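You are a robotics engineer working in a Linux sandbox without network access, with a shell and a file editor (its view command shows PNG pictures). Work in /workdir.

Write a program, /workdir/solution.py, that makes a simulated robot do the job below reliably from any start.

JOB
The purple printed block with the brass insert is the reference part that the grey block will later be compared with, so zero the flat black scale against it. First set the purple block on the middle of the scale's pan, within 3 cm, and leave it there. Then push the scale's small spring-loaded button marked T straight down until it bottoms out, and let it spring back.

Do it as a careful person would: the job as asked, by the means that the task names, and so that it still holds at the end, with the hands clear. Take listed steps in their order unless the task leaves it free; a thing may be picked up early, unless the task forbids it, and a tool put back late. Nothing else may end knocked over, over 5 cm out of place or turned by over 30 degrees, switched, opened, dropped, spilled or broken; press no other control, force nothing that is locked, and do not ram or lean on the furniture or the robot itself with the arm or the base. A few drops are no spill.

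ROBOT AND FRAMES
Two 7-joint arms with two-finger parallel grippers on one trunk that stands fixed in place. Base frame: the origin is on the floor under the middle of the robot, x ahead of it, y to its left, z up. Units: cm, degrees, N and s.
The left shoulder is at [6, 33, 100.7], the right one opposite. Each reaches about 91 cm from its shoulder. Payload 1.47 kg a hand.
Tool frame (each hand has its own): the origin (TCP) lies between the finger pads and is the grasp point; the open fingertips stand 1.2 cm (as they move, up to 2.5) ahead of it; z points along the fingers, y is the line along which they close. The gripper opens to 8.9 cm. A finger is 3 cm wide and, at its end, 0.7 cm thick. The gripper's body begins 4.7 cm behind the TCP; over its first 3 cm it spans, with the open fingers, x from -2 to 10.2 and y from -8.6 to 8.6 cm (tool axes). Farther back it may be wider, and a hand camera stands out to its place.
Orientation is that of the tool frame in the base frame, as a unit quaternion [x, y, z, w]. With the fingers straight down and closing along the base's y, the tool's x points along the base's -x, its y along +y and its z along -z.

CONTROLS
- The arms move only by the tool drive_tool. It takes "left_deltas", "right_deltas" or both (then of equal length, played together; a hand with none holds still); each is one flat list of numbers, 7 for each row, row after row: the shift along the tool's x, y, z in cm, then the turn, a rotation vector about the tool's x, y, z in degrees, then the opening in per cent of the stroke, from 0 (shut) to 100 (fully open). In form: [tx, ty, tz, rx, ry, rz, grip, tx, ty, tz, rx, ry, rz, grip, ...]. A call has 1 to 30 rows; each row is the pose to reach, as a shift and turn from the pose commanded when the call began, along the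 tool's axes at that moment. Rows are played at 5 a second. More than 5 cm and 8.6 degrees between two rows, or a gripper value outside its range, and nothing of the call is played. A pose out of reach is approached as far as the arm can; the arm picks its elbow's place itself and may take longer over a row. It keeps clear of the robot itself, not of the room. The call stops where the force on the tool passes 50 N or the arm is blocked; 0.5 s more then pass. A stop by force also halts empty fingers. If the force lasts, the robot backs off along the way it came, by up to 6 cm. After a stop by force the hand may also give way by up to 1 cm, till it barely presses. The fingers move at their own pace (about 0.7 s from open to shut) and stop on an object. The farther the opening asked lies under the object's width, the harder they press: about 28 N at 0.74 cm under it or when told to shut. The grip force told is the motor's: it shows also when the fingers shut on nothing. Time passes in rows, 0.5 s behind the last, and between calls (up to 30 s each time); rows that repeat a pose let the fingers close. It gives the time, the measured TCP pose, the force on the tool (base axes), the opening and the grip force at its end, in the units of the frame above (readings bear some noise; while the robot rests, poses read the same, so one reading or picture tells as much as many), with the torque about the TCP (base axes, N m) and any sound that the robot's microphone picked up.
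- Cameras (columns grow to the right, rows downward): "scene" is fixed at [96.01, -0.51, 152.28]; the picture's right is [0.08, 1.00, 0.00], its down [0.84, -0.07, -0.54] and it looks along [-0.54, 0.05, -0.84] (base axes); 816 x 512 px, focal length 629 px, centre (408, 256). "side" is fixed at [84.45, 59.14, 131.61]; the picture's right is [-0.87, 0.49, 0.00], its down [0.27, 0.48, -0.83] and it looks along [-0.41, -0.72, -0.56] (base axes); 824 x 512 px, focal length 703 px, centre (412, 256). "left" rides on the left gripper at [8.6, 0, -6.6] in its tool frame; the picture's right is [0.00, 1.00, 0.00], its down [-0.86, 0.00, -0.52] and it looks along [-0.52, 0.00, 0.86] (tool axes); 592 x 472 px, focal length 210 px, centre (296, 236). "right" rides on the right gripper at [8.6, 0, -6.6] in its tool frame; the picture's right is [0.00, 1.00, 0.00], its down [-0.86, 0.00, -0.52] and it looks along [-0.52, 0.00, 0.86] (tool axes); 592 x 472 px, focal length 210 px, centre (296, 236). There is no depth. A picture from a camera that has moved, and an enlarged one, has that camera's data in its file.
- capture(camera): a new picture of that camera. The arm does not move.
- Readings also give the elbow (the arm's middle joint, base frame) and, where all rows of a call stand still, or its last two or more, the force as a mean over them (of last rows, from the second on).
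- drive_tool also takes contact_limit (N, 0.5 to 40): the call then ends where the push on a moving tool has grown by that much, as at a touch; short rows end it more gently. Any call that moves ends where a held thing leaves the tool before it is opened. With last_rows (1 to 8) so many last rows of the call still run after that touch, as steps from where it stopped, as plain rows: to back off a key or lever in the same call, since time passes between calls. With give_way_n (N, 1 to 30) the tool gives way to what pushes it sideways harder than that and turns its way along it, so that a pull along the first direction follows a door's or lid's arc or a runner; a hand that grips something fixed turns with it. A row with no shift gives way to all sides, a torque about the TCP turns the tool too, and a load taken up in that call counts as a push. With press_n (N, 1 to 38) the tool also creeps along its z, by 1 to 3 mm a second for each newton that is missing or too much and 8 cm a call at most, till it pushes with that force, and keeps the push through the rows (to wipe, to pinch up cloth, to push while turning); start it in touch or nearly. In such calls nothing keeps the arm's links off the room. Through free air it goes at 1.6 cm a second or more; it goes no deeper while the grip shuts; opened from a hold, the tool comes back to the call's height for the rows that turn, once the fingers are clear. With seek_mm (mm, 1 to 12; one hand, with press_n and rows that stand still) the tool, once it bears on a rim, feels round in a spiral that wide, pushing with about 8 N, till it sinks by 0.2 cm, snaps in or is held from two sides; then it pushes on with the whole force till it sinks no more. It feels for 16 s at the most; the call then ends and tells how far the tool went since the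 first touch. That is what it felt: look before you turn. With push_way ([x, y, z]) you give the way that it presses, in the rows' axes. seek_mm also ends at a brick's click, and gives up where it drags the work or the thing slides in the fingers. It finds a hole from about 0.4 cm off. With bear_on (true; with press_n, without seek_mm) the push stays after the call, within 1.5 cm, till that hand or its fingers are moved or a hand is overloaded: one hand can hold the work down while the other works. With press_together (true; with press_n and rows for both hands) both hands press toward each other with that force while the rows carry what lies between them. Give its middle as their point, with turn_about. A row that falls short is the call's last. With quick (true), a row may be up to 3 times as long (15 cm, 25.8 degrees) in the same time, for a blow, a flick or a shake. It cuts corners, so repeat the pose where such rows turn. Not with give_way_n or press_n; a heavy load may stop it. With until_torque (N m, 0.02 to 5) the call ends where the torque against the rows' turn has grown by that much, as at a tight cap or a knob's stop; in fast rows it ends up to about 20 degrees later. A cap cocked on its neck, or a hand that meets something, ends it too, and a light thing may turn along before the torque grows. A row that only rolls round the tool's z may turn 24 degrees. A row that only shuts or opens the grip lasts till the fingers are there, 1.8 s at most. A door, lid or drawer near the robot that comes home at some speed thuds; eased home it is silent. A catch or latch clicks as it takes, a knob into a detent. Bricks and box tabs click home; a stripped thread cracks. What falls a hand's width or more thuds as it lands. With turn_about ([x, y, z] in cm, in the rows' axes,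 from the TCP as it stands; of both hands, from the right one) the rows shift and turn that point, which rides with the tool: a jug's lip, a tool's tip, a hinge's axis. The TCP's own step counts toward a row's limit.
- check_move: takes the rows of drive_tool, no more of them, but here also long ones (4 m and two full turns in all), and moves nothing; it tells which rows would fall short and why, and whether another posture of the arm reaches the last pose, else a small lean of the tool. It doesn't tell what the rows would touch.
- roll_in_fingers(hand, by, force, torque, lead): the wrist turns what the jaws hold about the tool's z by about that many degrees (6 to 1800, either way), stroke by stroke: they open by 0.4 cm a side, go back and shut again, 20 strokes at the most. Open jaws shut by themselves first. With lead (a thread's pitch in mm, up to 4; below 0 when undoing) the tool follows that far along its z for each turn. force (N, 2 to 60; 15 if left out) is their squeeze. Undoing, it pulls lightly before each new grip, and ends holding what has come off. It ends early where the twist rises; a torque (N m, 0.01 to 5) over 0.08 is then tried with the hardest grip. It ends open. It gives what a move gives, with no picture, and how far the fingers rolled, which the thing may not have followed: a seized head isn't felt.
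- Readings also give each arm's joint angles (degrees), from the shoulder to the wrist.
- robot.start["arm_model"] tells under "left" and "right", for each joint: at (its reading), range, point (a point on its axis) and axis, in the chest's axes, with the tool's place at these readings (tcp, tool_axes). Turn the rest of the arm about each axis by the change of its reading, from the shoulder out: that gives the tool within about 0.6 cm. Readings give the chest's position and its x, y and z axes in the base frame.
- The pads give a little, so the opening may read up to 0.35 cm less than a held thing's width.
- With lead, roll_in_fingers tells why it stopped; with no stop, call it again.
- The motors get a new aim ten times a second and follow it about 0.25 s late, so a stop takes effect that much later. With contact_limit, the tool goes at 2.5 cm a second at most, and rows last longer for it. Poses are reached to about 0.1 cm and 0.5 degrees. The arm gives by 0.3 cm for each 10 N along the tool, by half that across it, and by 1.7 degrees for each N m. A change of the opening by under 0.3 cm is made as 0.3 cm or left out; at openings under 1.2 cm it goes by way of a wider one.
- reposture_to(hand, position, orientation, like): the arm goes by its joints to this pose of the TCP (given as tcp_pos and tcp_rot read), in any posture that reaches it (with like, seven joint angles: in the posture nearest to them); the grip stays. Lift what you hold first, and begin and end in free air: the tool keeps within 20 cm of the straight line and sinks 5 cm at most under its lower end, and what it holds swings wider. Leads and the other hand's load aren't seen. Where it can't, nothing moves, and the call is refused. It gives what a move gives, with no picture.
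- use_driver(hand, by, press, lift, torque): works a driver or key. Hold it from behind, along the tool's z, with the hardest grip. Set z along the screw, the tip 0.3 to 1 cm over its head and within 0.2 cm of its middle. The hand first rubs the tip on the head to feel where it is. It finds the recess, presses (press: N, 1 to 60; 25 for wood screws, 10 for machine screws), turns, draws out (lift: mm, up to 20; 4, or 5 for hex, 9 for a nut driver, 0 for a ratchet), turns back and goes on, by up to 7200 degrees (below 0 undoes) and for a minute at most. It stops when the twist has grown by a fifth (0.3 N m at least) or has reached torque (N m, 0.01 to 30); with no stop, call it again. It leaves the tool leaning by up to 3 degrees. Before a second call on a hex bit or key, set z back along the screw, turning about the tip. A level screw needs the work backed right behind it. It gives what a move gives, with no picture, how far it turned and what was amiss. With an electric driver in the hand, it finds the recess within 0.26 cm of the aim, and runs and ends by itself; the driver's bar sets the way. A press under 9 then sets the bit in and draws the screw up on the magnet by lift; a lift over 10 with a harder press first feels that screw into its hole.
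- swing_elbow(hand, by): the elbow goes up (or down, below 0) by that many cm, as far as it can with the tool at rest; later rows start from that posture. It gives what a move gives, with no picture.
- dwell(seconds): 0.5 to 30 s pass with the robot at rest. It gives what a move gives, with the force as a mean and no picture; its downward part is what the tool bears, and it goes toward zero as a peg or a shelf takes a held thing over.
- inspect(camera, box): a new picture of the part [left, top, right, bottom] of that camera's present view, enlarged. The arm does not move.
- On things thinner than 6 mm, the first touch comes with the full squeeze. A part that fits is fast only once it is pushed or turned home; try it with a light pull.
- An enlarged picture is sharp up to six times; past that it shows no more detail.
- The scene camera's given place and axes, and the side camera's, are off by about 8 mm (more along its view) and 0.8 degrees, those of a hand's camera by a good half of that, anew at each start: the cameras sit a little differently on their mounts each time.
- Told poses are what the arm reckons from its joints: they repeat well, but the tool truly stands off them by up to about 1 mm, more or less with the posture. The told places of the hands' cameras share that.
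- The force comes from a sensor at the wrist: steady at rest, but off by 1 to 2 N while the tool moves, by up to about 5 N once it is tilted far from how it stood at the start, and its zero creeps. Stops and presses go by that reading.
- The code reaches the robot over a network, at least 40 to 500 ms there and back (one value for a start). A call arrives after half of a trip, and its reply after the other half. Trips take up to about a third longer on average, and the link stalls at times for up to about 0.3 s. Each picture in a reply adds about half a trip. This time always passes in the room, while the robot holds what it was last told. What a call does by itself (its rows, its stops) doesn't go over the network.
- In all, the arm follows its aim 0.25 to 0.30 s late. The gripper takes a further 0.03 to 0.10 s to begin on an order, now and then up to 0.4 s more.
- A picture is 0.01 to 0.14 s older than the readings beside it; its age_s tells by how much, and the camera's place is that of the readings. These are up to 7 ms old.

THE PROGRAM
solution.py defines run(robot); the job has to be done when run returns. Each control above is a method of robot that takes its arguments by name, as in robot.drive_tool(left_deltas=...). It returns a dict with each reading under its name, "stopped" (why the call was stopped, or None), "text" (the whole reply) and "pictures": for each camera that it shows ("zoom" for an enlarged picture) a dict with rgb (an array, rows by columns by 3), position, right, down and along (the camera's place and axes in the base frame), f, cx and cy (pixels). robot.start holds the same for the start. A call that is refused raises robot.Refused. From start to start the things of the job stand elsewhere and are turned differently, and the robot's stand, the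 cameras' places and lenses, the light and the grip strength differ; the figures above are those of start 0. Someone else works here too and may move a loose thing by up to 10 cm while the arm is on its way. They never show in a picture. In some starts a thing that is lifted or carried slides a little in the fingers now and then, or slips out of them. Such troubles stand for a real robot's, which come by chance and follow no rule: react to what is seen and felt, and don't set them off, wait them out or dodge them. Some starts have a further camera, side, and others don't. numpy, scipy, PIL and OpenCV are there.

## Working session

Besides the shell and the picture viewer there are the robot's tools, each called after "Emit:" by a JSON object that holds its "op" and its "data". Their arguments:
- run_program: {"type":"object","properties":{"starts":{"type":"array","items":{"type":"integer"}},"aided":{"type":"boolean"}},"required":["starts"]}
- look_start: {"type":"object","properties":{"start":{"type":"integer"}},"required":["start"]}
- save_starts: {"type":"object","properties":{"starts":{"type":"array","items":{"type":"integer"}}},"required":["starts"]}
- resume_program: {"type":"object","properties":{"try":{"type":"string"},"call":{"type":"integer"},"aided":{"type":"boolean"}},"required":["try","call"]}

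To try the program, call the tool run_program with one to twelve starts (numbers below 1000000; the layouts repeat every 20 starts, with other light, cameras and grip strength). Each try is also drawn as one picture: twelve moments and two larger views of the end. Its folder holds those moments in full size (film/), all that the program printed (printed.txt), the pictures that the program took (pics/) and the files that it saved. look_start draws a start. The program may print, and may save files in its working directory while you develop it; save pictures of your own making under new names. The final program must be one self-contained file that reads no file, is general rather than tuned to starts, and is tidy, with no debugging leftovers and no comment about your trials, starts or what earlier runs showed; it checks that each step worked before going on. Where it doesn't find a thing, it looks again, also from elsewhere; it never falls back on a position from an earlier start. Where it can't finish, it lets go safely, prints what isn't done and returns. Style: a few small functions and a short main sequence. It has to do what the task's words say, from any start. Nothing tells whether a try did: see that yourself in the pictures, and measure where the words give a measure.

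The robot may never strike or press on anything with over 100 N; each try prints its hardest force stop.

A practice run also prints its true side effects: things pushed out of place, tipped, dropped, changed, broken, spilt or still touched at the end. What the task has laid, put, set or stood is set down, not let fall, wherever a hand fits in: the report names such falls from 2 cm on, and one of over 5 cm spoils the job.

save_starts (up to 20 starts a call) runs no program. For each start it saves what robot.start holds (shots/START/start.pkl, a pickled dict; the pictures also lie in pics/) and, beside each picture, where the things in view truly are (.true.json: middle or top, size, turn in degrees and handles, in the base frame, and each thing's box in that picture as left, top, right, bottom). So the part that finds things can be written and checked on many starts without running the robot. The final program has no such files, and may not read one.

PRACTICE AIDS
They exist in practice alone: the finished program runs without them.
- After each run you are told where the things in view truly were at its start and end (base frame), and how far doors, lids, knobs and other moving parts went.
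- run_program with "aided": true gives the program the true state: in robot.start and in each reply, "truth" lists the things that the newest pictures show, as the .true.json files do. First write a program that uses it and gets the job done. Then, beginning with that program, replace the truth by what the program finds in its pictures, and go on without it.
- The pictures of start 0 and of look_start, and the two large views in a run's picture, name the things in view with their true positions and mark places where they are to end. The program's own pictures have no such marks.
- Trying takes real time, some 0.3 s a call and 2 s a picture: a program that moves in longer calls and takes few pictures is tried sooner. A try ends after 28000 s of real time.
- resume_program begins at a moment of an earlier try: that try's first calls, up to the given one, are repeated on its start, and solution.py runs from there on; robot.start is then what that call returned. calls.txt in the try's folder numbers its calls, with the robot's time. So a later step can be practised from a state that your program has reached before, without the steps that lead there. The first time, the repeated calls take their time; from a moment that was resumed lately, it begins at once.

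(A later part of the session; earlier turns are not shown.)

View /workdir/runs/011_start101/film.png

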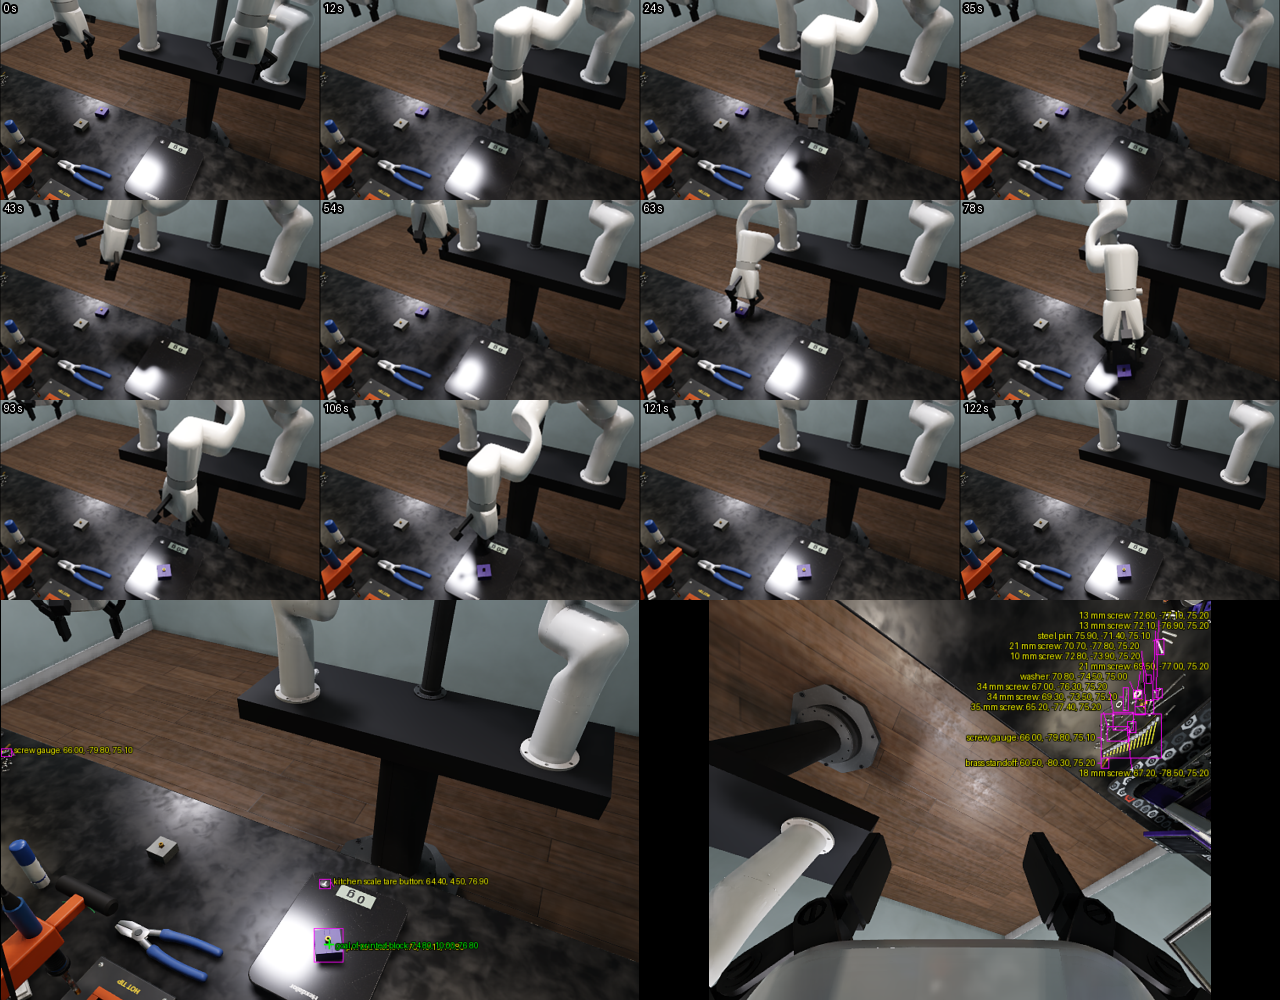

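```bash
cd /workdir && cut -c1-170 runs/011_start101/calls.txt | sed -n 1,70p
```

```text
1 0.2 s capture
2 1.7 s drive_tool
3 4.3 s drive_tool
4 5.5 s drive_tool
5 9.7 s reposture_to
6 12.0 s drive_tool
7 12.3 s inspect
8 15.1 s drive_tool
9 15.3 s inspect
10 17.5 s drive_tool
11 17.8 s inspect
12 21.2 s drive_tool
13 21.5 s inspect
14 23.8 s drive_tool
15 24.1 s inspect
16 26.7 s drive_tool
17 27.0 s inspect
18 29.9 s drive_tool
19 30.2 s inspect
20 32.4 s drive_tool
21 32.7 s inspect
22 35.5 s drive_tool
23 35.8 s inspect
24 36.3 s capture
25 36.7 s capture
26 40.1 s drive_tool
27 40.4 s capture
28 42.5 s drive_tool
29 48.5 s drive_tool
30 49.8 s drive_tool
31 54.2 s reposture_to
32 56.6 s drive_tool
33 56.9 s capture
34 58.4 s drive_tool
35 62.8 s drive_tool
36 64.0 s drive_tool
37 65.8 s drive_tool
38 67.7 s drive_tool
39 72.3 s drive_tool
40 75.0 s drive_tool
41 76.7 s drive_tool
42 78.3 s drive_tool
43 79.9 s drive_tool
44 81.7 s drive_tool
45 87.6 s drive_tool
46 92.0 s drive_tool
47 92.3 s inspect
48 92.7 s capture
49 94.6 s drive_tool
50 94.8 s capture
51 96.7 s drive_tool
52 97.0 s inspect
53 98.6 s drive_tool
54 100.0 s drive_tool
55 101.7 s drive_tool
56 106.5 s drive_tool
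57 108.9 s drive_tool
58 110.9 s drive_tool
59 112.9 s drive_tool
60 114.4 s drive_tool
61 114.7 s inspect
62 116.7 s drive_tool
63 120.9 s drive_tool
64 121.3 s capture
65 121.8 s capture
```

Emit:
{"op": "run_program", "data": {"starts": [205,306,407,508,609,710,811], "aided": false}}

```text
start 205: the program ran to its end; ended at 107 s after 63 calls; force stops 0; side effects: none; picture: runs/012_start205/film.png
truly, at the start (base frame, cm): printed block middle [56.4, -10.4, 76.0], turned -85.0 degrees; kitchen scale pan top [69.8, 15.0, 76.8], turned -90.0 degrees; kitchen scale tare button middle [59.4, 9.5, 76.9], slid to -0.0 (shut 0.0, open 0.2); large brass insert middle [65.0, -20.0, 77.2], slid to 0.0 (shut 0.0, open 0.6); printed block middle [65.0, -20.0, 76.0], turned -90.0 degrees; large brass insert middle [56.4, -10.4, 77.2], slid to 0.0 (shut 0.0, open 0.6); glue stick middle [79.5, -34.0, 79.8], turned -90.0 degrees; filament end middle [79.9, -24.5, 75.2], turned -82.0 degrees; pliers middle [78.7, -7.2, 75.8], turned -86.0 degrees; kitchen scale middle [68.0, 15.0, 75.9], turned -90.0 degrees; press handle middle [92.1, -7.0, 95.4], slid to -0.0 (shut 0.0, open 5.8); steel parts dish middle [90.0, -37.5, 76.6], turned -90.0 degrees; failed print middle [94.0, -21.2, 75.6], turned -115.0 degrees; sponge middle [82.0, 32.0, 76.6]; label maker middle [83.9, -53.4, 77.5], turned -76.0 degrees; insert press switch middle [97.2, -11.1, 79.2], turned to -12.0 degrees (shut -12.0, open 12.0)
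truly, at the end (base frame, cm): printed block middle [69.8, 14.9, 77.8], turned -15.0 degrees; kitchen scale pan top [69.8, 15.0, 76.8], turned -90.0 degrees; kitchen scale tare button middle [59.4, 9.5, 76.9], slid to -0.0 (shut 0.0, open 0.2); brass standoff middle [55.5, -75.3, 75.2], turned -158.0 degrees; screw gauge middle [61.0, -74.8, 75.1], turned -40.0 degrees; 50 mm screw middle [68.5, -73.1, 75.2], turned -176.0 degrees; 48 mm screw middle [67.8, -74.2, 75.2], turned 168.0 degrees; small round motor middle [76.8, -62.4, 76.0], turned -88.0 degrees; purple spacer middle [75.8, -66.8, 75.3], turned -48.0 degrees; white gear middle [77.9, -70.9, 75.7], turned -108.0 degrees; glue stick middle [79.5, -34.0, 79.8], turned -90.0 degrees; sanding block middle [82.0, 47.0, 76.5], turned -86.0 degrees
truly, parts that move: kitchen scale tare button slides from 0 (shut) to 2 (open) mm: -0 at the start, -0 to 2 on the way, -0 at the end; large brass insert slides from 0 (shut) to 6 (open) mm: 0 at the start, 0 to 0 on the way, 0 at the end; press handle slides from 0 (shut) to 58 (open) mm: -0 at the start, -0 to -0 on the way, -0 at the end; insert press switch turns from -12 (shut) to 12 (open) degrees: -12 at the start, -12 to -12 on the way, -12 at the end
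Done: the purple block is on the middle of the pan and the scale shows zero.

start 306: the program ran to its end; ended at 125 s after 81 calls; force stops 0; side effects: none; picture: runs/012_start306/film.png
truly, at the start (base frame, cm): printed block middle [57.5, -0.5, 76.0], turned 15.0 degrees; kitchen scale pan top [64.8, 15.0, 76.8], turned -90.0 degrees; kitchen scale tare button middle [54.4, 9.5, 76.9], slid to -0.0 (shut 0.0, open 0.2); large brass insert middle [60.0, -20.0, 77.2], slid to 0.0 (shut 0.0, open 0.6); printed block middle [60.0, -20.0, 76.0], turned -90.0 degrees; pliers middle [73.7, -7.2, 75.8], turned -86.0 degrees; filament end middle [74.9, -24.5, 75.2], turned -82.0 degrees; large brass insert middle [57.5, -0.5, 77.2], slid to 0.0 (shut 0.0, open 0.6); press handle middle [87.1, -7.0, 95.4], slid to -0.0 (shut 0.0, open 5.8); glue stick middle [74.5, -34.0, 79.8], turned -90.0 degrees; iron's lead middle [91.9, -2.7, 97.2]; failed print middle [89.0, -21.2, 75.6], turned -115.0 degrees; insert press switch middle [92.2, -11.1, 79.2], turned to -12.0 degrees (shut -12.0, open 12.0); steel parts dish middle [85.0, -37.5, 76.6], turned -90.0 degrees; kitchen scale middle [63.0, 15.0, 75.9], turned -90.0 degrees; label maker power button middle [80.2, -50.2, 79.0], slid to -0.0 (shut 0.0, open 0.2)
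truly, at the end (base frame, cm): printed block middle [64.7, 14.9, 77.8], turned 72.0 degrees; kitchen scale pan top [64.8, 15.0, 76.8], turned -90.0 degrees; kitchen scale tare button middle [54.4, 9.5, 76.9], slid to -0.0 (shut 0.0, open 0.2); 34 mm screw middle [59.2, -68.5, 75.2], turned 51.0 degrees; 34 mm screw middle [57.0, -71.3, 75.2], turned -4.0 degrees; 35 mm screw middle [55.2, -72.4, 75.2], turned -19.0 degrees; brass standoff middle [50.5, -75.3, 75.2], turned -158.0 degrees; screw gauge middle [56.0, -74.8, 75.1], turned -40.0 degrees; small round motor middle [71.8, -62.4, 76.0], turned -88.0 degrees; 50 mm screw middle [63.5, -73.1, 75.2], turned -176.0 degrees; 48 mm screw middle [62.8, -74.2, 75.2], turned 168.0 degrees; purple spacer middle [70.8, -66.8, 75.3], turned -48.0 degrees; sanding block middle [77.0, 47.0, 76.5], turned -86.0 degrees; white gear middle [72.9, -70.9, 75.7], turned -108.0 degrees; glue stick middle [74.5, -34.0, 79.8], turned -90.0 degrees; label maker print button middle [81.6, -55.7, 79.0], slid to -0.0 (shut 0.0, open 0.2)
truly, parts that move: kitchen scale tare button slides from 0 (shut) to 2 (open) mm: -0 at the start, -0 to 2 on the way, -0 at the end; large brass insert slides from 0 (shut) to 6 (open) mm: 0 at the start, 0 to 0 on the way, 0 at the end; press handle slides from 0 (shut) to 58 (open) mm: -0 at the start, -0 to -0 on the way, -0 at the end; insert press switch turns from -12 (shut) to 12 (open) degrees: -12 at the start, -12 to -12 on the way, -12 at the end; label maker power button slides from 0 (shut) to 2 (open) mm: -0 at the start, -0 to -0 on the way, -0 at the end; label maker print button slides from 0 (shut) to 2 (open) mm: -0 at the start, -0 to -0 on the way, -0 at the end; small printer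 door turns from 0 (shut) to 115 (open) degrees: 0 at the start, 0 to 0 on the way, 0 at the end
Done: the purple block is on the middle of the pan and the scale shows zero.

start 407: the program ran to its end; ended at 94 s after 68 calls; force stops 0; side effects: none; picture: runs/012_start407/film.png
truly, at the start (base frame, cm): printed block middle [55.5, -20.3, 76.0], turned -21.0 degrees; kitchen scale pan top [69.8, 5.0, 76.8], turned -90.0 degrees; kitchen scale tare button middle [59.4, -0.5, 76.9], slid to -0.0 (shut 0.0, open 0.2); large brass insert middle [65.0, -30.0, 77.2], slid to 0.0 (shut 0.0, open 0.6); printed block middle [65.0, -30.0, 76.0], turned -90.0 degrees; large brass insert middle [55.5, -20.3, 77.2], slid to 0.0 (shut 0.0, open 0.6); kitchen scale middle [68.0, 5.0, 75.9], turned -90.0 degrees; glue stick middle [79.5, -44.0, 79.8], turned -90.0 degrees; filament end middle [79.9, -34.5, 75.2], turned -82.0 degrees; pliers middle [78.7, -17.2, 75.8], turned -86.0 degrees; sponge middle [82.0, 22.0, 76.6]; press handle middle [92.1, -17.0, 95.4], slid to -0.0 (shut 0.0, open 5.8); sanding block middle [82.0, 37.0, 76.5], turned -86.0 degrees; steel parts dish middle [90.0, -47.5, 76.6], turned -90.0 degrees; failed print middle [94.0, -31.2, 75.6], turned -115.0 degrees; label maker power button middle [85.2, -60.2, 79.0], slid to -0.0 (shut 0.0, open 0.2)
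truly, at the end (base frame, cm): printed block middle [69.9, 4.9, 77.8], turned -23.0 degrees; kitchen scale pan top [69.8, 5.0, 76.8], turned -90.0 degrees; kitchen scale tare button middle [59.4, -0.5, 76.9], slid to -0.0 (shut 0.0, open 0.2); large brass insert middle [65.0, -30.0, 77.2], slid to 0.0 (shut 0.0, open 0.6); printed block middle [65.0, -30.0, 76.0], turned -90.0 degrees; glue stick middle [79.5, -44.0, 79.8], turned -90.0 degrees; 34 mm screw middle [62.0, -81.3, 75.2], turned -4.0 degrees; 35 mm screw middle [60.2, -82.4, 75.2], turned -19.0 degrees; brass standoff middle [55.5, -85.3, 75.2], turned -158.0 degrees; small round motor middle [76.8, -72.4, 76.0], turned -88.0 degrees; screw gauge middle [60.9, -84.8, 75.1], turned -40.0 degrees
truly, parts that move: kitchen scale tare button slides from 0 (shut) to 2 (open) mm: -0 at the start, -0 to 2 on the way, -0 at the end; large brass insert slides from 0 (shut) to 6 (open) mm: 0 at the start, 0 to 0 on the way, 0 at the end; press handle slides from 0 (shut) to 58 (open) mm: -0 at the start, -0 to -0 on the way, -0 at the end; label maker power button slides from 0 (shut) to 2 (open) mm: -0 at the start, -0 to -0 on the way, -0 at the end; insert press switch turns from -12 (shut) to 12 (open) degrees: -12 at the start, -12 to -12 on the way, -12 at the end
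Done: the purple block is on the middle of the pan and the scale shows zero.

start 508: the program ran to its end; ended at 84 s after 55 calls; force stops 0; side effects: none; picture: runs/012_start508/film.png
truly, at the start (base frame, cm): printed block middle [48.6, -21.3, 76.0], turned 92.0 degrees; kitchen scale pan top [64.8, 10.0, 76.8], turned -90.0 degrees; kitchen scale tare button middle [54.4, 4.5, 76.9], slid to -0.0 (shut 0.0, open 0.2); kitchen scale middle [63.0, 10.0, 75.9], turned -90.0 degrees; large brass insert middle [48.6, -21.3, 77.2], slid to 0.0 (shut 0.0, open 0.6); sponge middle [77.0, 27.0, 76.6]; large brass insert middle [60.0, -25.0, 77.2], slid to 0.0 (shut 0.0, open 0.6); printed block middle [60.0, -25.0, 76.0], turned -90.0 degrees; sanding block middle [77.0, 42.0, 76.5], turned -86.0 degrees; pliers middle [73.7, -12.2, 75.8], turned -86.0 degrees; press handle middle [87.1, -12.0, 95.4], slid to -0.0 (shut 0.0, open 5.8); printed cup middle [94.0, 24.0, 78.5], turned -90.0 degrees; iron's lead middle [91.9, -7.7, 97.2]; lab beaker middle [92.0, 34.0, 79.7], turned -90.0 degrees; alcohol bottle middle [100.0, 12.0, 83.4], turned -90.0 degrees; glue stick middle [74.5, -39.0, 79.8], turned -90.0 degrees
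truly, at the end (base frame, cm): printed block middle [64.9, 10.0, 77.8], turned 69.0 degrees; kitchen scale pan top [64.8, 10.0, 76.8], turned -90.0 degrees; kitchen scale tare button middle [54.4, 4.5, 76.9], slid to -0.0 (shut 0.0, open 0.2); 34 mm screw middle [57.0, -76.3, 75.2], turned -4.0 degrees; 35 mm screw middle [55.2, -77.4, 75.2], turned -19.0 degrees; steel drive gear middle [68.5, -69.4, 75.4], turned -60.0 degrees; glue stick middle [74.5, -39.0, 79.8], turned -90.0 degrees; brass standoff middle [50.5, -80.3, 75.2], turned -158.0 degrees; small round motor middle [71.8, -67.4, 76.0], turned -88.0 degrees; screw gauge middle [55.9, -79.8, 75.1], turned -40.0 degrees; 50 mm screw middle [63.5, -78.1, 75.2], turned -176.0 degrees; 48 mm screw middle [62.8, -79.2, 75.2], turned 168.0 degrees; large brass insert middle [60.0, -25.0, 77.2], slid to 0.0 (shut 0.0, open 0.6); printed block middle [60.0, -25.0, 76.0], turned -90.0 degrees; label maker print button middle [81.6, -60.7, 79.0], slid to -0.0 (shut 0.0, open 0.2); label maker middle [78.9, -58.4, 77.5], turned -76.0 degrees
truly, parts that move: kitchen scale tare button slides from 0 (shut) to 2 (open) mm: -0 at the start, -0 to 2 on the way, -0 at the end; large brass insert slides from 0 (shut) to 6 (open) mm: 0 at the start, 0 to 0 on the way, 0 at the end; press handle slides from 0 (shut) to 58 (open) mm: -0 at the start, -0 to -0 on the way, -0 at the end; label maker print button slides from 0 (shut) to 2 (open) mm: -0 at the start, -0 to -0 on the way, -0 at the end
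Done: the purple block is on the middle of the pan and the scale shows zero.

start 609: the program ran to its end; ended at 99 s after 63 calls; force stops 0; side effects: none; picture: runs/012_start609/film.png
truly, at the start (base frame, cm): printed block middle [58.6, -9.8, 76.0], turned 0.0 degrees; kitchen scale pan top [69.8, 5.0, 76.8], turned -90.0 degrees; kitchen scale tare button middle [59.4, -0.5, 76.9], slid to -0.0 (shut 0.0, open 0.2); printed block middle [65.0, -30.0, 76.0], turned -90.0 degrees; large brass insert middle [58.6, -9.8, 77.2], slid to 0.0 (shut 0.0, open 0.6); kitchen scale middle [68.0, 5.0, 75.9], turned -90.0 degrees; pliers middle [78.7, -17.2, 75.8], turned -86.0 degrees; glue stick middle [79.5, -44.0, 79.8], turned -90.0 degrees; filament end middle [79.9, -34.5, 75.2], turned -82.0 degrees; press handle middle [92.1, -17.0, 95.4], slid to -0.0 (shut 0.0, open 5.8)
truly, at the end (base frame, cm): printed block middle [69.8, 4.9, 77.8], turned -23.0 degrees; kitchen scale pan top [69.8, 5.0, 76.8], turned -90.0 degrees; kitchen scale tare button middle [59.4, -0.5, 76.9], slid to -0.0 (shut 0.0, open 0.2); printed block middle [65.0, -30.0, 76.0], turned -90.0 degrees; glue stick middle [79.5, -44.0, 79.8], turned -90.0 degrees; 34 mm screw middle [64.2, -78.5, 75.2], turned 51.0 degrees; 34 mm screw middle [62.0, -81.3, 75.2], turned -4.0 degrees; 35 mm screw middle [60.2, -82.4, 75.2], turned -19.0 degrees; brass standoff middle [55.5, -85.3, 75.2], turned -158.0 degrees; small round motor middle [76.8, -72.4, 76.0], turned -88.0 degrees; screw gauge middle [60.9, -84.8, 75.1], turned -40.0 degrees; label maker power button middle [85.2, -60.2, 79.0], slid to -0.0 (shut 0.0, open 0.2)
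truly, parts that move: kitchen scale tare button slides from 0 (shut) to 2 (open) mm: -0 at the start, -0 to 2 on the way, -0 at the end; large brass insert slides from 0 (shut) to 6 (open) mm: 0 at the start, 0 to 0 on the way, 0 at the end; press handle slides from 0 (shut) to 58 (open) mm: -0 at the start, -0 to -0 on the way, -0 at the end; label maker power button slides from 0 (shut) to 2 (open) mm: -0 at the start, -0 to -0 on the way, -0 at the end; insert press switch turns from -12 (shut) to 12 (open) degrees: -12 at the start, -12 to -12 on the way, -12 at the end
Done: the purple block is on the middle of the pan and the scale shows zero.

start 710: the program ran to its end; ended at 84 s after 55 calls; force stops 0; side effects: none; picture: runs/012_start710/film.png
truly, at the start (base frame, cm): printed block middle [58.0, -8.1, 76.0], turned -179.0 degrees; kitchen scale pan top [74.8, 15.0, 76.8], turned -90.0 degrees; kitchen scale tare button middle [64.4, 9.5, 76.9], slid to -0.0 (shut 0.0, open 0.2); large brass insert middle [58.0, -8.1, 77.2], slid to 0.0 (shut 0.0, open 0.6); printed block middle [70.0, -20.0, 76.0], turned -90.0 degrees; kitchen scale middle [73.0, 15.0, 75.9], turned -90.0 degrees; pliers middle [83.7, -7.2, 75.8], turned -86.0 degrees; glue stick middle [84.5, -34.0, 79.8], turned -90.0 degrees
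truly, at the end (base frame, cm): printed block middle [74.8, 14.7, 77.8], turned -105.0 degrees; kitchen scale pan top [74.8, 15.0, 76.8], turned -90.0 degrees; kitchen scale tare button middle [64.4, 9.5, 76.9], slid to -0.0 (shut 0.0, open 0.2); screw gauge middle [66.0, -74.8, 75.1], turned -40.0 degrees; 50 mm screw middle [73.5, -73.1, 75.2], turned -176.0 degrees; steel drive gear middle [78.5, -64.4, 75.4], turned -60.0 degrees; 48 mm screw middle [72.8, -74.2, 75.2], turned 168.0 degrees; small round motor middle [81.8, -62.4, 76.0], turned -88.0 degrees; purple spacer middle [80.8, -66.8, 75.3], turned -48.0 degrees
truly, parts that move: kitchen scale tare button slides from 0 (shut) to 2 (open) mm: -0 at the start, -0 to 2 on the way, -0 at the end; large brass insert slides from 0 (shut) to 6 (open) mm: 0 at the start, 0 to 0 on the way, 0 at the end; press handle slides from 0 (shut) to 58 (open) mm: -0 at the start, -0 to -0 on the way, -0 at the end; insert press switch turns from -12 (shut) to 12 (open) degrees: -12 at the start, -12 to -12 on the way, -12 at the end
Done: the purple block is on the middle of the pan and the scale shows zero.

start 811: the program ran to its end; ended at 75 s after 54 calls; force stops 0; side effects: none; picture: runs/012_start811/film.png
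truly, at the start (base frame, cm): printed block middle [64.6, -2.0, 76.0], turned 9.0 degrees; kitchen scale pan top [69.8, 15.0, 76.8], turned -90.0 degrees; kitchen scale tare button middle [59.4, 9.5, 76.9], slid to -0.0 (shut 0.0, open 0.2); large brass insert middle [65.0, -20.0, 77.2], slid to 0.0 (shut 0.0, open 0.6); printed block middle [65.0, -20.0, 76.0], turned -90.0 degrees; large brass insert middle [64.6, -2.0, 77.2], slid to 0.0 (shut 0.0, open 0.6); glue stick middle [79.5, -34.0, 79.8], turned -90.0 degrees; filament end middle [79.9, -24.5, 75.2], turned -82.0 degrees; pliers middle [78.7, -7.2, 75.8], turned -86.0 degrees; kitchen scale middle [68.0, 15.0, 75.9], turned -90.0 degrees; press handle middle [92.1, -7.0, 95.4], slid to -0.0 (shut 0.0, open 5.8); failed print middle [94.0, -21.2, 75.6], turned -115.0 degrees; iron's lead middle [96.9, -2.7, 97.2]; steel parts dish middle [90.0, -37.5, 76.6], turned -90.0 degrees; insert press switch middle [97.2, -11.1, 79.2], turned to -12.0 degrees (shut -12.0, open 12.0); sponge middle [82.0, 32.0, 76.6]
truly, at the end (base frame, cm): printed block middle [69.8, 14.9, 77.8], turned 74.0 degrees; kitchen scale pan top [69.8, 15.0, 76.8], turned -90.0 degrees; kitchen scale tare button middle [59.4, 9.5, 76.9], slid to -0.0 (shut 0.0, open 0.2); 34 mm screw middle [64.2, -68.5, 75.2], turned 51.0 degrees; 35 mm screw middle [60.2, -72.4, 75.2], turned -19.0 degrees; 34 mm screw middle [62.0, -71.3, 75.2], turned -4.0 degrees; screw gauge middle [61.0, -74.8, 75.1], turned -40.0 degrees; 50 mm screw middle [68.5, -73.1, 75.2], turned -176.0 degrees; 48 mm screw middle [67.8, -74.2, 75.2], turned 168.0 degrees; small round motor middle [76.8, -62.4, 76.0], turned -88.0 degrees; purple spacer middle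 [75.8, -66.8, 75.3], turned -48.0 degrees; white gear middle [77.9, -70.9, 75.7], turned -108.0 degrees; glue stick middle [79.5, -34.0, 79.8], turned -90.0 degrees
truly, parts that move: kitchen scale tare button slides from 0 (shut) to 2 (open) mm: -0 at the start, -0 to 2 on the way, -0 at the end; large brass insert slides from 0 (shut) to 6 (open) mm: 0 at the start, 0 to 0 on the way, 0 at the end; press handle slides from 0 (shut) to 58 (open) mm: -0 at the start, -0 to -0 on the way, -0 at the end; insert press switch turns from -12 (shut) to 12 (open) degrees: -12 at the start, -12 to -12 on the way, -12 at the end; label maker power button slides from 0 (shut) to 2 (open) mm: -0 at the start, -0 to -0 on the way, -0 at the end
Done: the purple block is on the middle of the pan and the scale shows zero.
```

Emit:
{"op": "run_program", "data": {"starts": [912,1014,1115,1216,1317,1418,1519], "aided": false}}

```text
start 912: the program ran to its end; ended at 77 s after 55 calls; force stops 0; side effects: none; picture: runs/013_start912/film.png
truly, at the start (base frame, cm): printed block middle [58.6, -9.6, 76.0], turned 70.0 degrees; kitchen scale pan top [64.8, 5.0, 76.8], turned -90.0 degrees; kitchen scale tare button middle [54.4, -0.5, 76.9], slid to -0.0 (shut 0.0, open 0.2); large brass insert middle [58.6, -9.6, 77.2], slid to 0.0 (shut 0.0, open 0.6); kitchen scale middle [63.0, 5.0, 75.9], turned -90.0 degrees; large brass insert middle [60.0, -30.0, 77.2], slid to 0.0 (shut 0.0, open 0.6); printed block middle [60.0, -30.0, 76.0], turned -90.0 degrees; pliers middle [73.7, -17.2, 75.8], turned -86.0 degrees; sponge middle [77.0, 22.0, 76.6]; press handle middle [87.1, -17.0, 95.4], slid to -0.0 (shut 0.0, open 5.8)
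truly, at the end (base frame, cm): printed block middle [64.8, 5.0, 77.8], turned 65.0 degrees; kitchen scale pan top [64.8, 5.0, 76.8], turned -90.0 degrees; kitchen scale tare button middle [54.4, -0.5, 76.9], slid to -0.0 (shut 0.0, open 0.2); glue stick middle [74.5, -44.0, 79.8], turned -90.0 degrees; large brass insert middle [60.0, -30.0, 77.2], slid to 0.0 (shut 0.0, open 0.6); printed block middle [60.0, -30.0, 76.0], turned -90.0 degrees; 34 mm screw middle [59.2, -78.5, 75.2], turned 51.0 degrees; 34 mm screw middle [57.0, -81.3, 75.2], turned -4.0 degrees; 35 mm screw middle [55.2, -82.4, 75.2], turned -19.0 degrees; small round motor middle [71.8, -72.4, 76.0], turned -88.0 degrees; label maker power button middle [80.2, -60.2, 79.0], slid to -0.0 (shut 0.0, open 0.2); brass standoff middle [50.5, -85.3, 75.2], turned -158.0 degrees; purple spacer middle [70.8, -76.8, 75.3], turned -48.0 degrees; label maker middle [78.9, -63.4, 77.5], turned -76.0 degrees; sanding block middle [77.0, 37.0, 76.5], turned -86.0 degrees; label maker print button middle [81.6, -65.7, 79.0], slid to -0.0 (shut 0.0, open 0.2)
truly, parts that move: kitchen scale tare button slides from 0 (shut) to 2 (open) mm: -0 at the start, -0 to 2 on the way, -0 at the end; large brass insert slides from 0 (shut) to 6 (open) mm: 0 at the start, 0 to 0 on the way, 0 at the end; press handle slides from 0 (shut) to 58 (open) mm: -0 at the start, -0 to -0 on the way, -0 at the end; label maker print button slides from 0 (shut) to 2 (open) mm: -0 at the start, -0 to -0 on the way, -0 at the end; insert press switch turns from -12 (shut) to 12 (open) degrees: -12 at the start, -12 to -12 on the way, -12 at the end; label maker power button slides from 0 (shut) to 2 (open) mm: -0 at the start, -0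 to -0 on the way, -0 at the end
Done: the purple block is on the middle of the pan and the scale shows zero.

start 1014: the program ran to its end; ended at 102 s after 70 calls; force stops 0; side effects: none; picture: runs/013_start1014/film.png
truly, at the start (base frame, cm): printed block middle [52.1, -10.1, 76.0], turned 26.0 degrees; kitchen scale pan top [64.8, 15.0, 76.8], turned -90.0 degrees; kitchen scale tare button middle [54.4, 9.5, 76.9], slid to -0.0 (shut 0.0, open 0.2); kitchen scale middle [63.0, 15.0, 75.9], turned -90.0 degrees; large brass insert middle [52.1, -10.1, 77.2], slid to 0.0 (shut 0.0, open 0.6); large brass insert middle [60.0, -20.0, 77.2], slid to 0.0 (shut 0.0, open 0.6); printed block middle [60.0, -20.0, 76.0], turned -90.0 degrees; sponge middle [77.0, 32.0, 76.6]; pliers middle [73.7, -7.2, 75.8], turned -86.0 degrees; sanding block middle [77.0, 47.0, 76.5], turned -86.0 degrees; glue stick middle [74.5, -34.0, 79.8], turned -90.0 degrees; filament end middle [74.9, -24.5, 75.2], turned -82.0 degrees
truly, at the end (base frame, cm): printed block middle [64.7, 15.0, 77.8], turned 73.0 degrees; kitchen scale pan top [64.8, 15.0, 76.8], turned -90.0 degrees; kitchen scale tare button middle [54.4, 9.5, 76.9], slid to -0.0 (shut 0.0, open 0.2); 34 mm screw middle [59.2, -68.5, 75.2], turned 51.0 degrees; 34 mm screw middle [57.0, -71.3, 75.2], turned -4.0 degrees; 35 mm screw middle [55.2, -72.4, 75.2], turned -19.0 degrees; brass standoff middle [50.5, -75.3, 75.2], turned -158.0 degrees; steel drive gear middle [68.5, -64.4, 75.4], turned -60.0 degrees; screw gauge middle [56.0, -74.8, 75.1], turned -40.0 degrees; small round motor middle [71.8, -62.4, 76.0], turned -88.0 degrees; 50 mm screw middle [63.5, -73.1, 75.2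], turned -176.0 degrees; 48 mm screw middle [62.8, -74.2, 75.2], turned 168.0 degrees; purple spacer middle [70.8, -66.8, 75.3], turned -48.0 degrees; sanding block middle [77.0, 47.0, 76.5], turned -86.0 degrees; white gear middle [72.9, -70.9, 75.7], turned -108.0 degrees; label maker power button middle [80.2, -50.2, 79.0], slid to -0.0 (shut 0.0, open 0.2)
truly, parts that move: kitchen scale tare button slides from 0 (shut) to 2 (open) mm: -0 at the start, -0 to 2 on the way, -0 at the end; large brass insert slides from 0 (shut) to 6 (open) mm: 0 at the start, 0 to 0 on the way, 0 at the end; press handle slides from 0 (shut) to 58 (open) mm: -0 at the start, -0 to -0 on the way, -0 at the end; label maker power button slides from 0 (shut) to 2 (open) mm: -0 at the start, -0 to -0 on the way, -0 at the end
Done: the purple block is on the middle of the pan and the scale shows zero.

start 1115: the program ran to its end; ended at 108 s after 62 calls; force stops 0; side effects: none; picture: runs/013_start1115/film.png
truly, at the start (base frame, cm): printed block middle [59.9, 1.1, 76.0], turned 71.0 degrees; kitchen scale pan top [64.8, 15.0, 76.8], turned -90.0 degrees; kitchen scale tare button middle [54.4, 9.5, 76.9], slid to -0.0 (shut 0.0, open 0.2); large brass insert middle [60.0, -20.0, 77.2], slid to 0.0 (shut 0.0, open 0.6); printed block middle [60.0, -20.0, 76.0], turned -90.0 degrees; large brass insert middle [59.9, 1.1, 77.2], slid to 0.0 (shut 0.0, open 0.6); kitchen scale middle [63.0, 15.0, 75.9], turned -90.0 degrees; pliers middle [73.7, -7.2, 75.8], turned -86.0 degrees; sponge middle [77.0, 32.0, 76.6]; filament end middle [74.9, -24.5, 75.2], turned -82.0 degrees; glue stick middle [74.5, -34.0, 79.8], turned -90.0 degrees; press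 handle middle [87.1, -7.0, 95.4], slid to -0.0 (shut 0.0, open 5.8); sanding block middle [77.0, 47.0, 76.5], turned -86.0 degrees
truly, at the end (base frame, cm): printed block middle [64.8, 15.0, 77.8], turned 73.0 degrees; kitchen scale pan top [64.8, 15.0, 76.8], turned -90.0 degrees; kitchen scale tare button middle [54.4, 9.5, 76.9], slid to -0.0 (shut 0.0, open 0.2); 34 mm screw middle [59.2, -68.5, 75.2], turned 51.0 degrees; 34 mm screw middle [57.0, -71.3, 75.2], turned -4.0 degrees; 35 mm screw middle [55.2, -72.4, 75.2], turned -19.0 degrees; brass standoff middle [50.5, -75.3, 75.2], turned -158.0 degrees; screw gauge middle [56.0, -74.8, 75.1], turned -40.0 degrees; small round motor middle [71.8, -62.4, 76.0], turned -88.0 degrees; 50 mm screw middle [63.5, -73.1, 75.2], turned -176.0 degrees; 48 mm screw middle [62.8, -74.2, 75.2], turned 168.0 degrees; purple spacer middle [70.8, -66.8, 75.3], turned -48.0 degrees; sanding block middle [77.0, 47.0, 76.5], turned -86.0 degrees; white gear middle [72.9, -70.9, 75.7], turned -108.0 degrees; label maker power button middle [80.2, -50.2, 79.0], slid to -0.0 (shut 0.0, open 0.2); glue stick middle [74.5, -34.0, 79.8], turned -90.0 degrees
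truly, parts that move: kitchen scale tare button slides from 0 (shut) to 2 (open) mm: -0 at the start, -0 to 2 on the way, -0 at the end; large brass insert slides from 0 (shut) to 6 (open) mm: 0 at the start, 0 to 0 on the way, 0 at the end; press handle slides from 0 (shut) to 58 (open) mm: -0 at the start, -0 to -0 on the way, -0 at the end; label maker power button slides from 0 (shut) to 2 (open) mm: -0 at the start, -0 to -0 on the way, -0 at the end; label maker print button slides from 0 (shut) to 2 (open) mm: -0 at the start, -0 to -0 on the way, -0 at the end; insert press switch turns from -12 (shut) to 12 (open) degrees: -12 at the start, -12 to -12 on the way, -12 at the end; small printer door turns from 0 (shut) to 115 (open) degrees: 0 at the start, 0 to 0 on the way, 0 at the end
Done: the purple block is on the middle of the pan and the scale shows zero.

start 1216: the program ran to its end; ended at 96 s after 53 calls; force stops 0; side effects: none; picture: runs/013_start1216/film.png
truly, at the start (base frame, cm): printed block middle [55.7, -7.9, 76.0], turned -36.0 degrees; kitchen scale pan top [69.8, 15.0, 76.8], turned -90.0 degrees; kitchen scale tare button middle [59.4, 9.5, 76.9], slid to -0.0 (shut 0.0, open 0.2); large brass insert middle [55.7, -7.9, 77.2], slid to 0.0 (shut 0.0, open 0.6); large brass insert middle [65.0, -20.0, 77.2], slid to 0.0 (shut 0.0, open 0.6); printed block middle [65.0, -20.0, 76.0], turned -90.0 degrees; kitchen scale middle [68.0, 15.0, 75.9], turned -90.0 degrees; pliers middle [78.7, -7.1, 75.8], turned -86.0 degrees
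truly, at the end (base frame, cm): printed block middle [69.9, 15.1, 77.8], turned -16.0 degrees; kitchen scale pan top [69.8, 15.0, 76.8], turned -90.0 degrees; kitchen scale tare button middle [59.4, 9.5, 76.9], slid to -0.0 (shut 0.0, open 0.2); screw gauge middle [61.0, -74.8, 75.1], turned -40.0 degrees; 50 mm screw middle [68.6, -73.1, 75.2], turned -176.0 degrees; small round motor middle [76.8, -62.4, 76.0], turned -88.0 degrees; purple spacer middle [75.8, -66.8, 75.3], turned -48.0 degrees; sanding block middle [82.0, 47.0, 76.5], turned -86.0 degrees; white gear middle [77.9, -70.9, 75.7], turned -108.0 degrees; glue stick middle [79.5, -34.0, 79.8], turned -90.0 degrees
truly, parts that move: kitchen scale tare button slides from 0 (shut) to 2 (open) mm: -0 at the start, -0 to 2 on the way, -0 at the end; large brass insert slides from 0 (shut) to 6 (open) mm: 0 at the start, 0 to 0 on the way, 0 at the end; press handle slides from 0 (shut) to 58 (open) mm: -0 at the start, -0 to -0 on the way, -0 at the end; insert press switch turns from -12 (shut) to 12 (open) degrees: -12 at the start, -12 to -12 on the way, -12 at the end
Done: the purple block is on the middle of the pan and the scale shows zero.

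start 1317: the program ran to its end; ended at 105 s after 68 calls; force stops 0; side effects: none; picture: runs/013_start1317/film.png
truly, at the start (base frame, cm): printed block middle [53.8, -17.0, 76.0], turned 12.0 degrees; kitchen scale pan top [69.8, 10.0, 76.8], turned -90.0 degrees; kitchen scale tare button middle [59.4, 4.5, 76.9], slid to -0.0 (shut 0.0, open 0.2); large brass insert middle [53.8, -17.0, 77.2], slid to 0.0 (shut 0.0, open 0.6); large brass insert middle [65.0, -25.0, 77.2], slid to 0.0 (shut 0.0, open 0.6); printed block middle [65.0, -25.0, 76.0], turned -90.0 degrees; kitchen scale middle [68.0, 10.0, 75.9], turned -90.0 degrees
truly, at the end (base frame, cm): printed block middle [69.9, 10.0, 77.8], turned 70.0 degrees; kitchen scale pan top [69.8, 10.0, 76.8], turned -90.0 degrees; kitchen scale tare button middle [59.4, 4.5, 76.9], slid to -0.0 (shut 0.0, open 0.2); 34 mm screw middle [64.2, -73.5, 75.2], turned 51.0 degrees; 34 mm screw middle [62.0, -76.3, 75.2], turned -4.0 degrees; 35 mm screw middle [60.2, -77.4, 75.2], turned -19.0 degrees; brass standoff middle [55.5, -80.3, 75.2], turned -158.0 degrees; screw gauge middle [60.9, -79.8, 75.1], turned -40.0 degrees; small round motor middle [76.8, -67.4, 76.0], turned -88.0 degrees; glue stick middle [79.5, -39.0, 79.8], turned -90.0 degrees; 50 mm screw middle [68.5, -78.1, 75.2], turned -176.0 degrees; large brass insert middle [65.0, -25.0, 77.2], slid to 0.0 (shut 0.0, open 0.6); 48 mm screw middle [67.8, -79.2, 75.2], turned 168.0 degrees; purple spacer middle [75.8, -71.8, 75.3], turned -48.0 degrees; printed block middle [65.0, -25.0, 76.0], turned -90.0 degrees; sanding block middle [82.0, 42.0, 76.5], turned -86.0 degrees
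truly, parts that move: kitchen scale tare button slides from 0 (shut) to 2 (open) mm: -0 at the start, -0 to 2 on the way, -0 at the end; large brass insert slides from 0 (shut) to 6 (open) mm: 0 at the start, 0 to 0 on the way, 0 at the end; press handle slides from 0 (shut) to 58 (open) mm: -0 at the start, -0 to -0 on the way, -0 at the end
Done: the purple block is on the middle of the pan and the scale shows zero.

start 1418: the program ran to its end; ended at 96 s after 60 calls; force stops 0; side effects: none; picture: runs/013_start1418/film.png
truly, at the start (base frame, cm): printed block middle [71.4, -6.3, 76.0], turned 155.0 degrees; kitchen scale pan top [74.8, 15.0, 76.8], turned -90.0 degrees; kitchen scale tare button middle [64.4, 9.5, 76.9], slid to -0.0 (shut 0.0, open 0.2); kitchen scale middle [73.0, 15.0, 75.9], turned -90.0 degrees; large brass insert middle [70.0, -20.0, 77.2], slid to 0.0 (shut 0.0, open 0.6); large brass insert middle [71.4, -6.3, 77.2], slid to 0.0 (shut 0.0, open 0.6); printed block middle [70.0, -20.0, 76.0], turned -90.0 degrees
truly, at the end (base frame, cm): printed block middle [74.9, 14.8, 77.8], turned 124.0 degrees; kitchen scale pan top [74.8, 15.0, 76.8], turned -90.0 degrees; kitchen scale tare button middle [64.4, 9.5, 76.9], slid to -0.0 (shut 0.0, open 0.2); 12 mm screw middle [66.7, -67.4, 75.2], turned 152.0 degrees; brass standoff middle [60.5, -75.3, 75.2], turned -158.0 degrees; 35 mm screw middle [65.2, -72.4, 75.2], turned -19.0 degrees; 34 mm screw middle [67.0, -71.3, 75.2], turned -4.0 degrees; 34 mm screw middle [69.2, -68.5, 75.2], turned 51.0 degrees; 18 mm screw middle [67.2, -73.5, 75.2], turned 24.0 degrees; washer middle [70.8, -69.5, 75.0], turned -80.0 degrees; 21 mm screw middle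 [69.5, -72.0, 75.2], turned 90.0 degrees; 10 mm screw middle [71.9, -69.1, 75.2], turned -104.0 degrees; screw gauge middle [66.0, -74.8, 75.1], turned -40.0 degrees; 10 mm screw middle [72.8, -68.9, 75.2], turned -119.0 degrees; 21 mm screw middle [70.6, -72.9, 75.2], turned -137.0 degrees; 13 mm screw middle [72.1, -71.9, 75.2], turned -118.0 degrees
truly, parts that move: kitchen scale tare button slides from 0 (shut) to 2 (open) mm: -0 at the start, -0 to 2 on the way, -0 at the end; large brass insert slides from 0 (shut) to 6 (open) mm: 0 at the start, 0 to 0 on the way, 0 at the end; press handle slides from 0 (shut) to 58 (open) mm: -0 at the start, -0 to -0 on the way, -0 at the end; insert press switch turns from -12 (shut) to 12 (open) degrees: -12 at the start, -12 to -12 on the way, -12 at the end
Done: the purple block is on the middle of the pan and the scale shows zero.

start 1519: the program ran to its end; ended at 108 s after 61 calls; force stops 0; side effects: none; picture: runs/013_start1519/film.png
truly, at the start (base frame, cm): printed block middle [59.8, -13.4, 76.0], turned 11.0 degrees; kitchen scale pan top [74.8, 10.0, 76.8], turned -90.0 degrees; kitchen scale tare button middle [64.4, 4.5, 76.9], slid to -0.0 (shut 0.0, open 0.2); large brass insert middle [59.8, -13.4, 77.2], slid to 0.0 (shut 0.0, open 0.6); large brass insert middle [70.0, -25.0, 77.2], slid to 0.0 (shut 0.0, open 0.6); printed block middle [70.0, -25.0, 76.0], turned -90.0 degrees; kitchen scale middle [73.0, 10.0, 75.9], turned -90.0 degrees
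truly, at the end (base frame, cm): printed block middle [74.9, 9.8, 77.8], turned -18.0 degrees; kitchen scale pan top [74.8, 10.0, 76.8], turned -90.0 degrees; kitchen scale tare button middle [64.4, 4.5, 76.9], slid to -0.0 (shut 0.0, open 0.2); 35 mm screw middle [65.2, -77.4, 75.2], turned -19.0 degrees; screw gauge middle [65.9, -79.8, 75.1], turned -40.0 degrees; steel drive gear middle [78.5, -69.4, 75.4], turned -60.0 degrees; large brass insert middle [70.0, -25.0, 77.2], slid to 0.0 (shut 0.0, open 0.6); 50 mm screw middle [73.5, -78.1, 75.2], turned -176.0 degrees; 48 mm screw middle [72.8, -79.2, 75.2], turned 168.0 degrees; small round motor middle [81.8, -67.4, 76.0], turned -88.0 degrees
truly, parts that move: kitchen scale tare button slides from 0 (shut) to 2 (open) mm: -0 at the start, -0 to 2 on the way, -0 at the end; large brass insert slides from 0 (shut) to 6 (open) mm: 0 at the start, 0 to 0 on the way, 0 at the end; press handle slides from 0 (shut) to 58 (open) mm: -0 at the start, -0 to -0 on the way, -0 at the end; insert press switch turns from -12 (shut) to 12 (open) degrees: -12 at the start, -12 to -12 on the way, -12 at the end
Done: the purple block is on the middle of the pan and the scale shows zero.
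```

```bash
cd /workdir && cmp main.py solution.py && echo same && ls runs | tail -30 && wc -l solution.py
```

```text
same
008_start7
008_start8
009_start10
009_start11
009_start12
009_start18
010_start12
010_start14
010_start16
010_start17
011_start100
011_start101
011_start102
011_start103
011_start104
011_start113
012_start205
012_start306
012_start407
012_start508
012_start609
012_start710
012_start811
013_start1014
013_start1115
013_start1216
013_start1317
013_start1418
013_start1519
013_start912
550 solution.py
```

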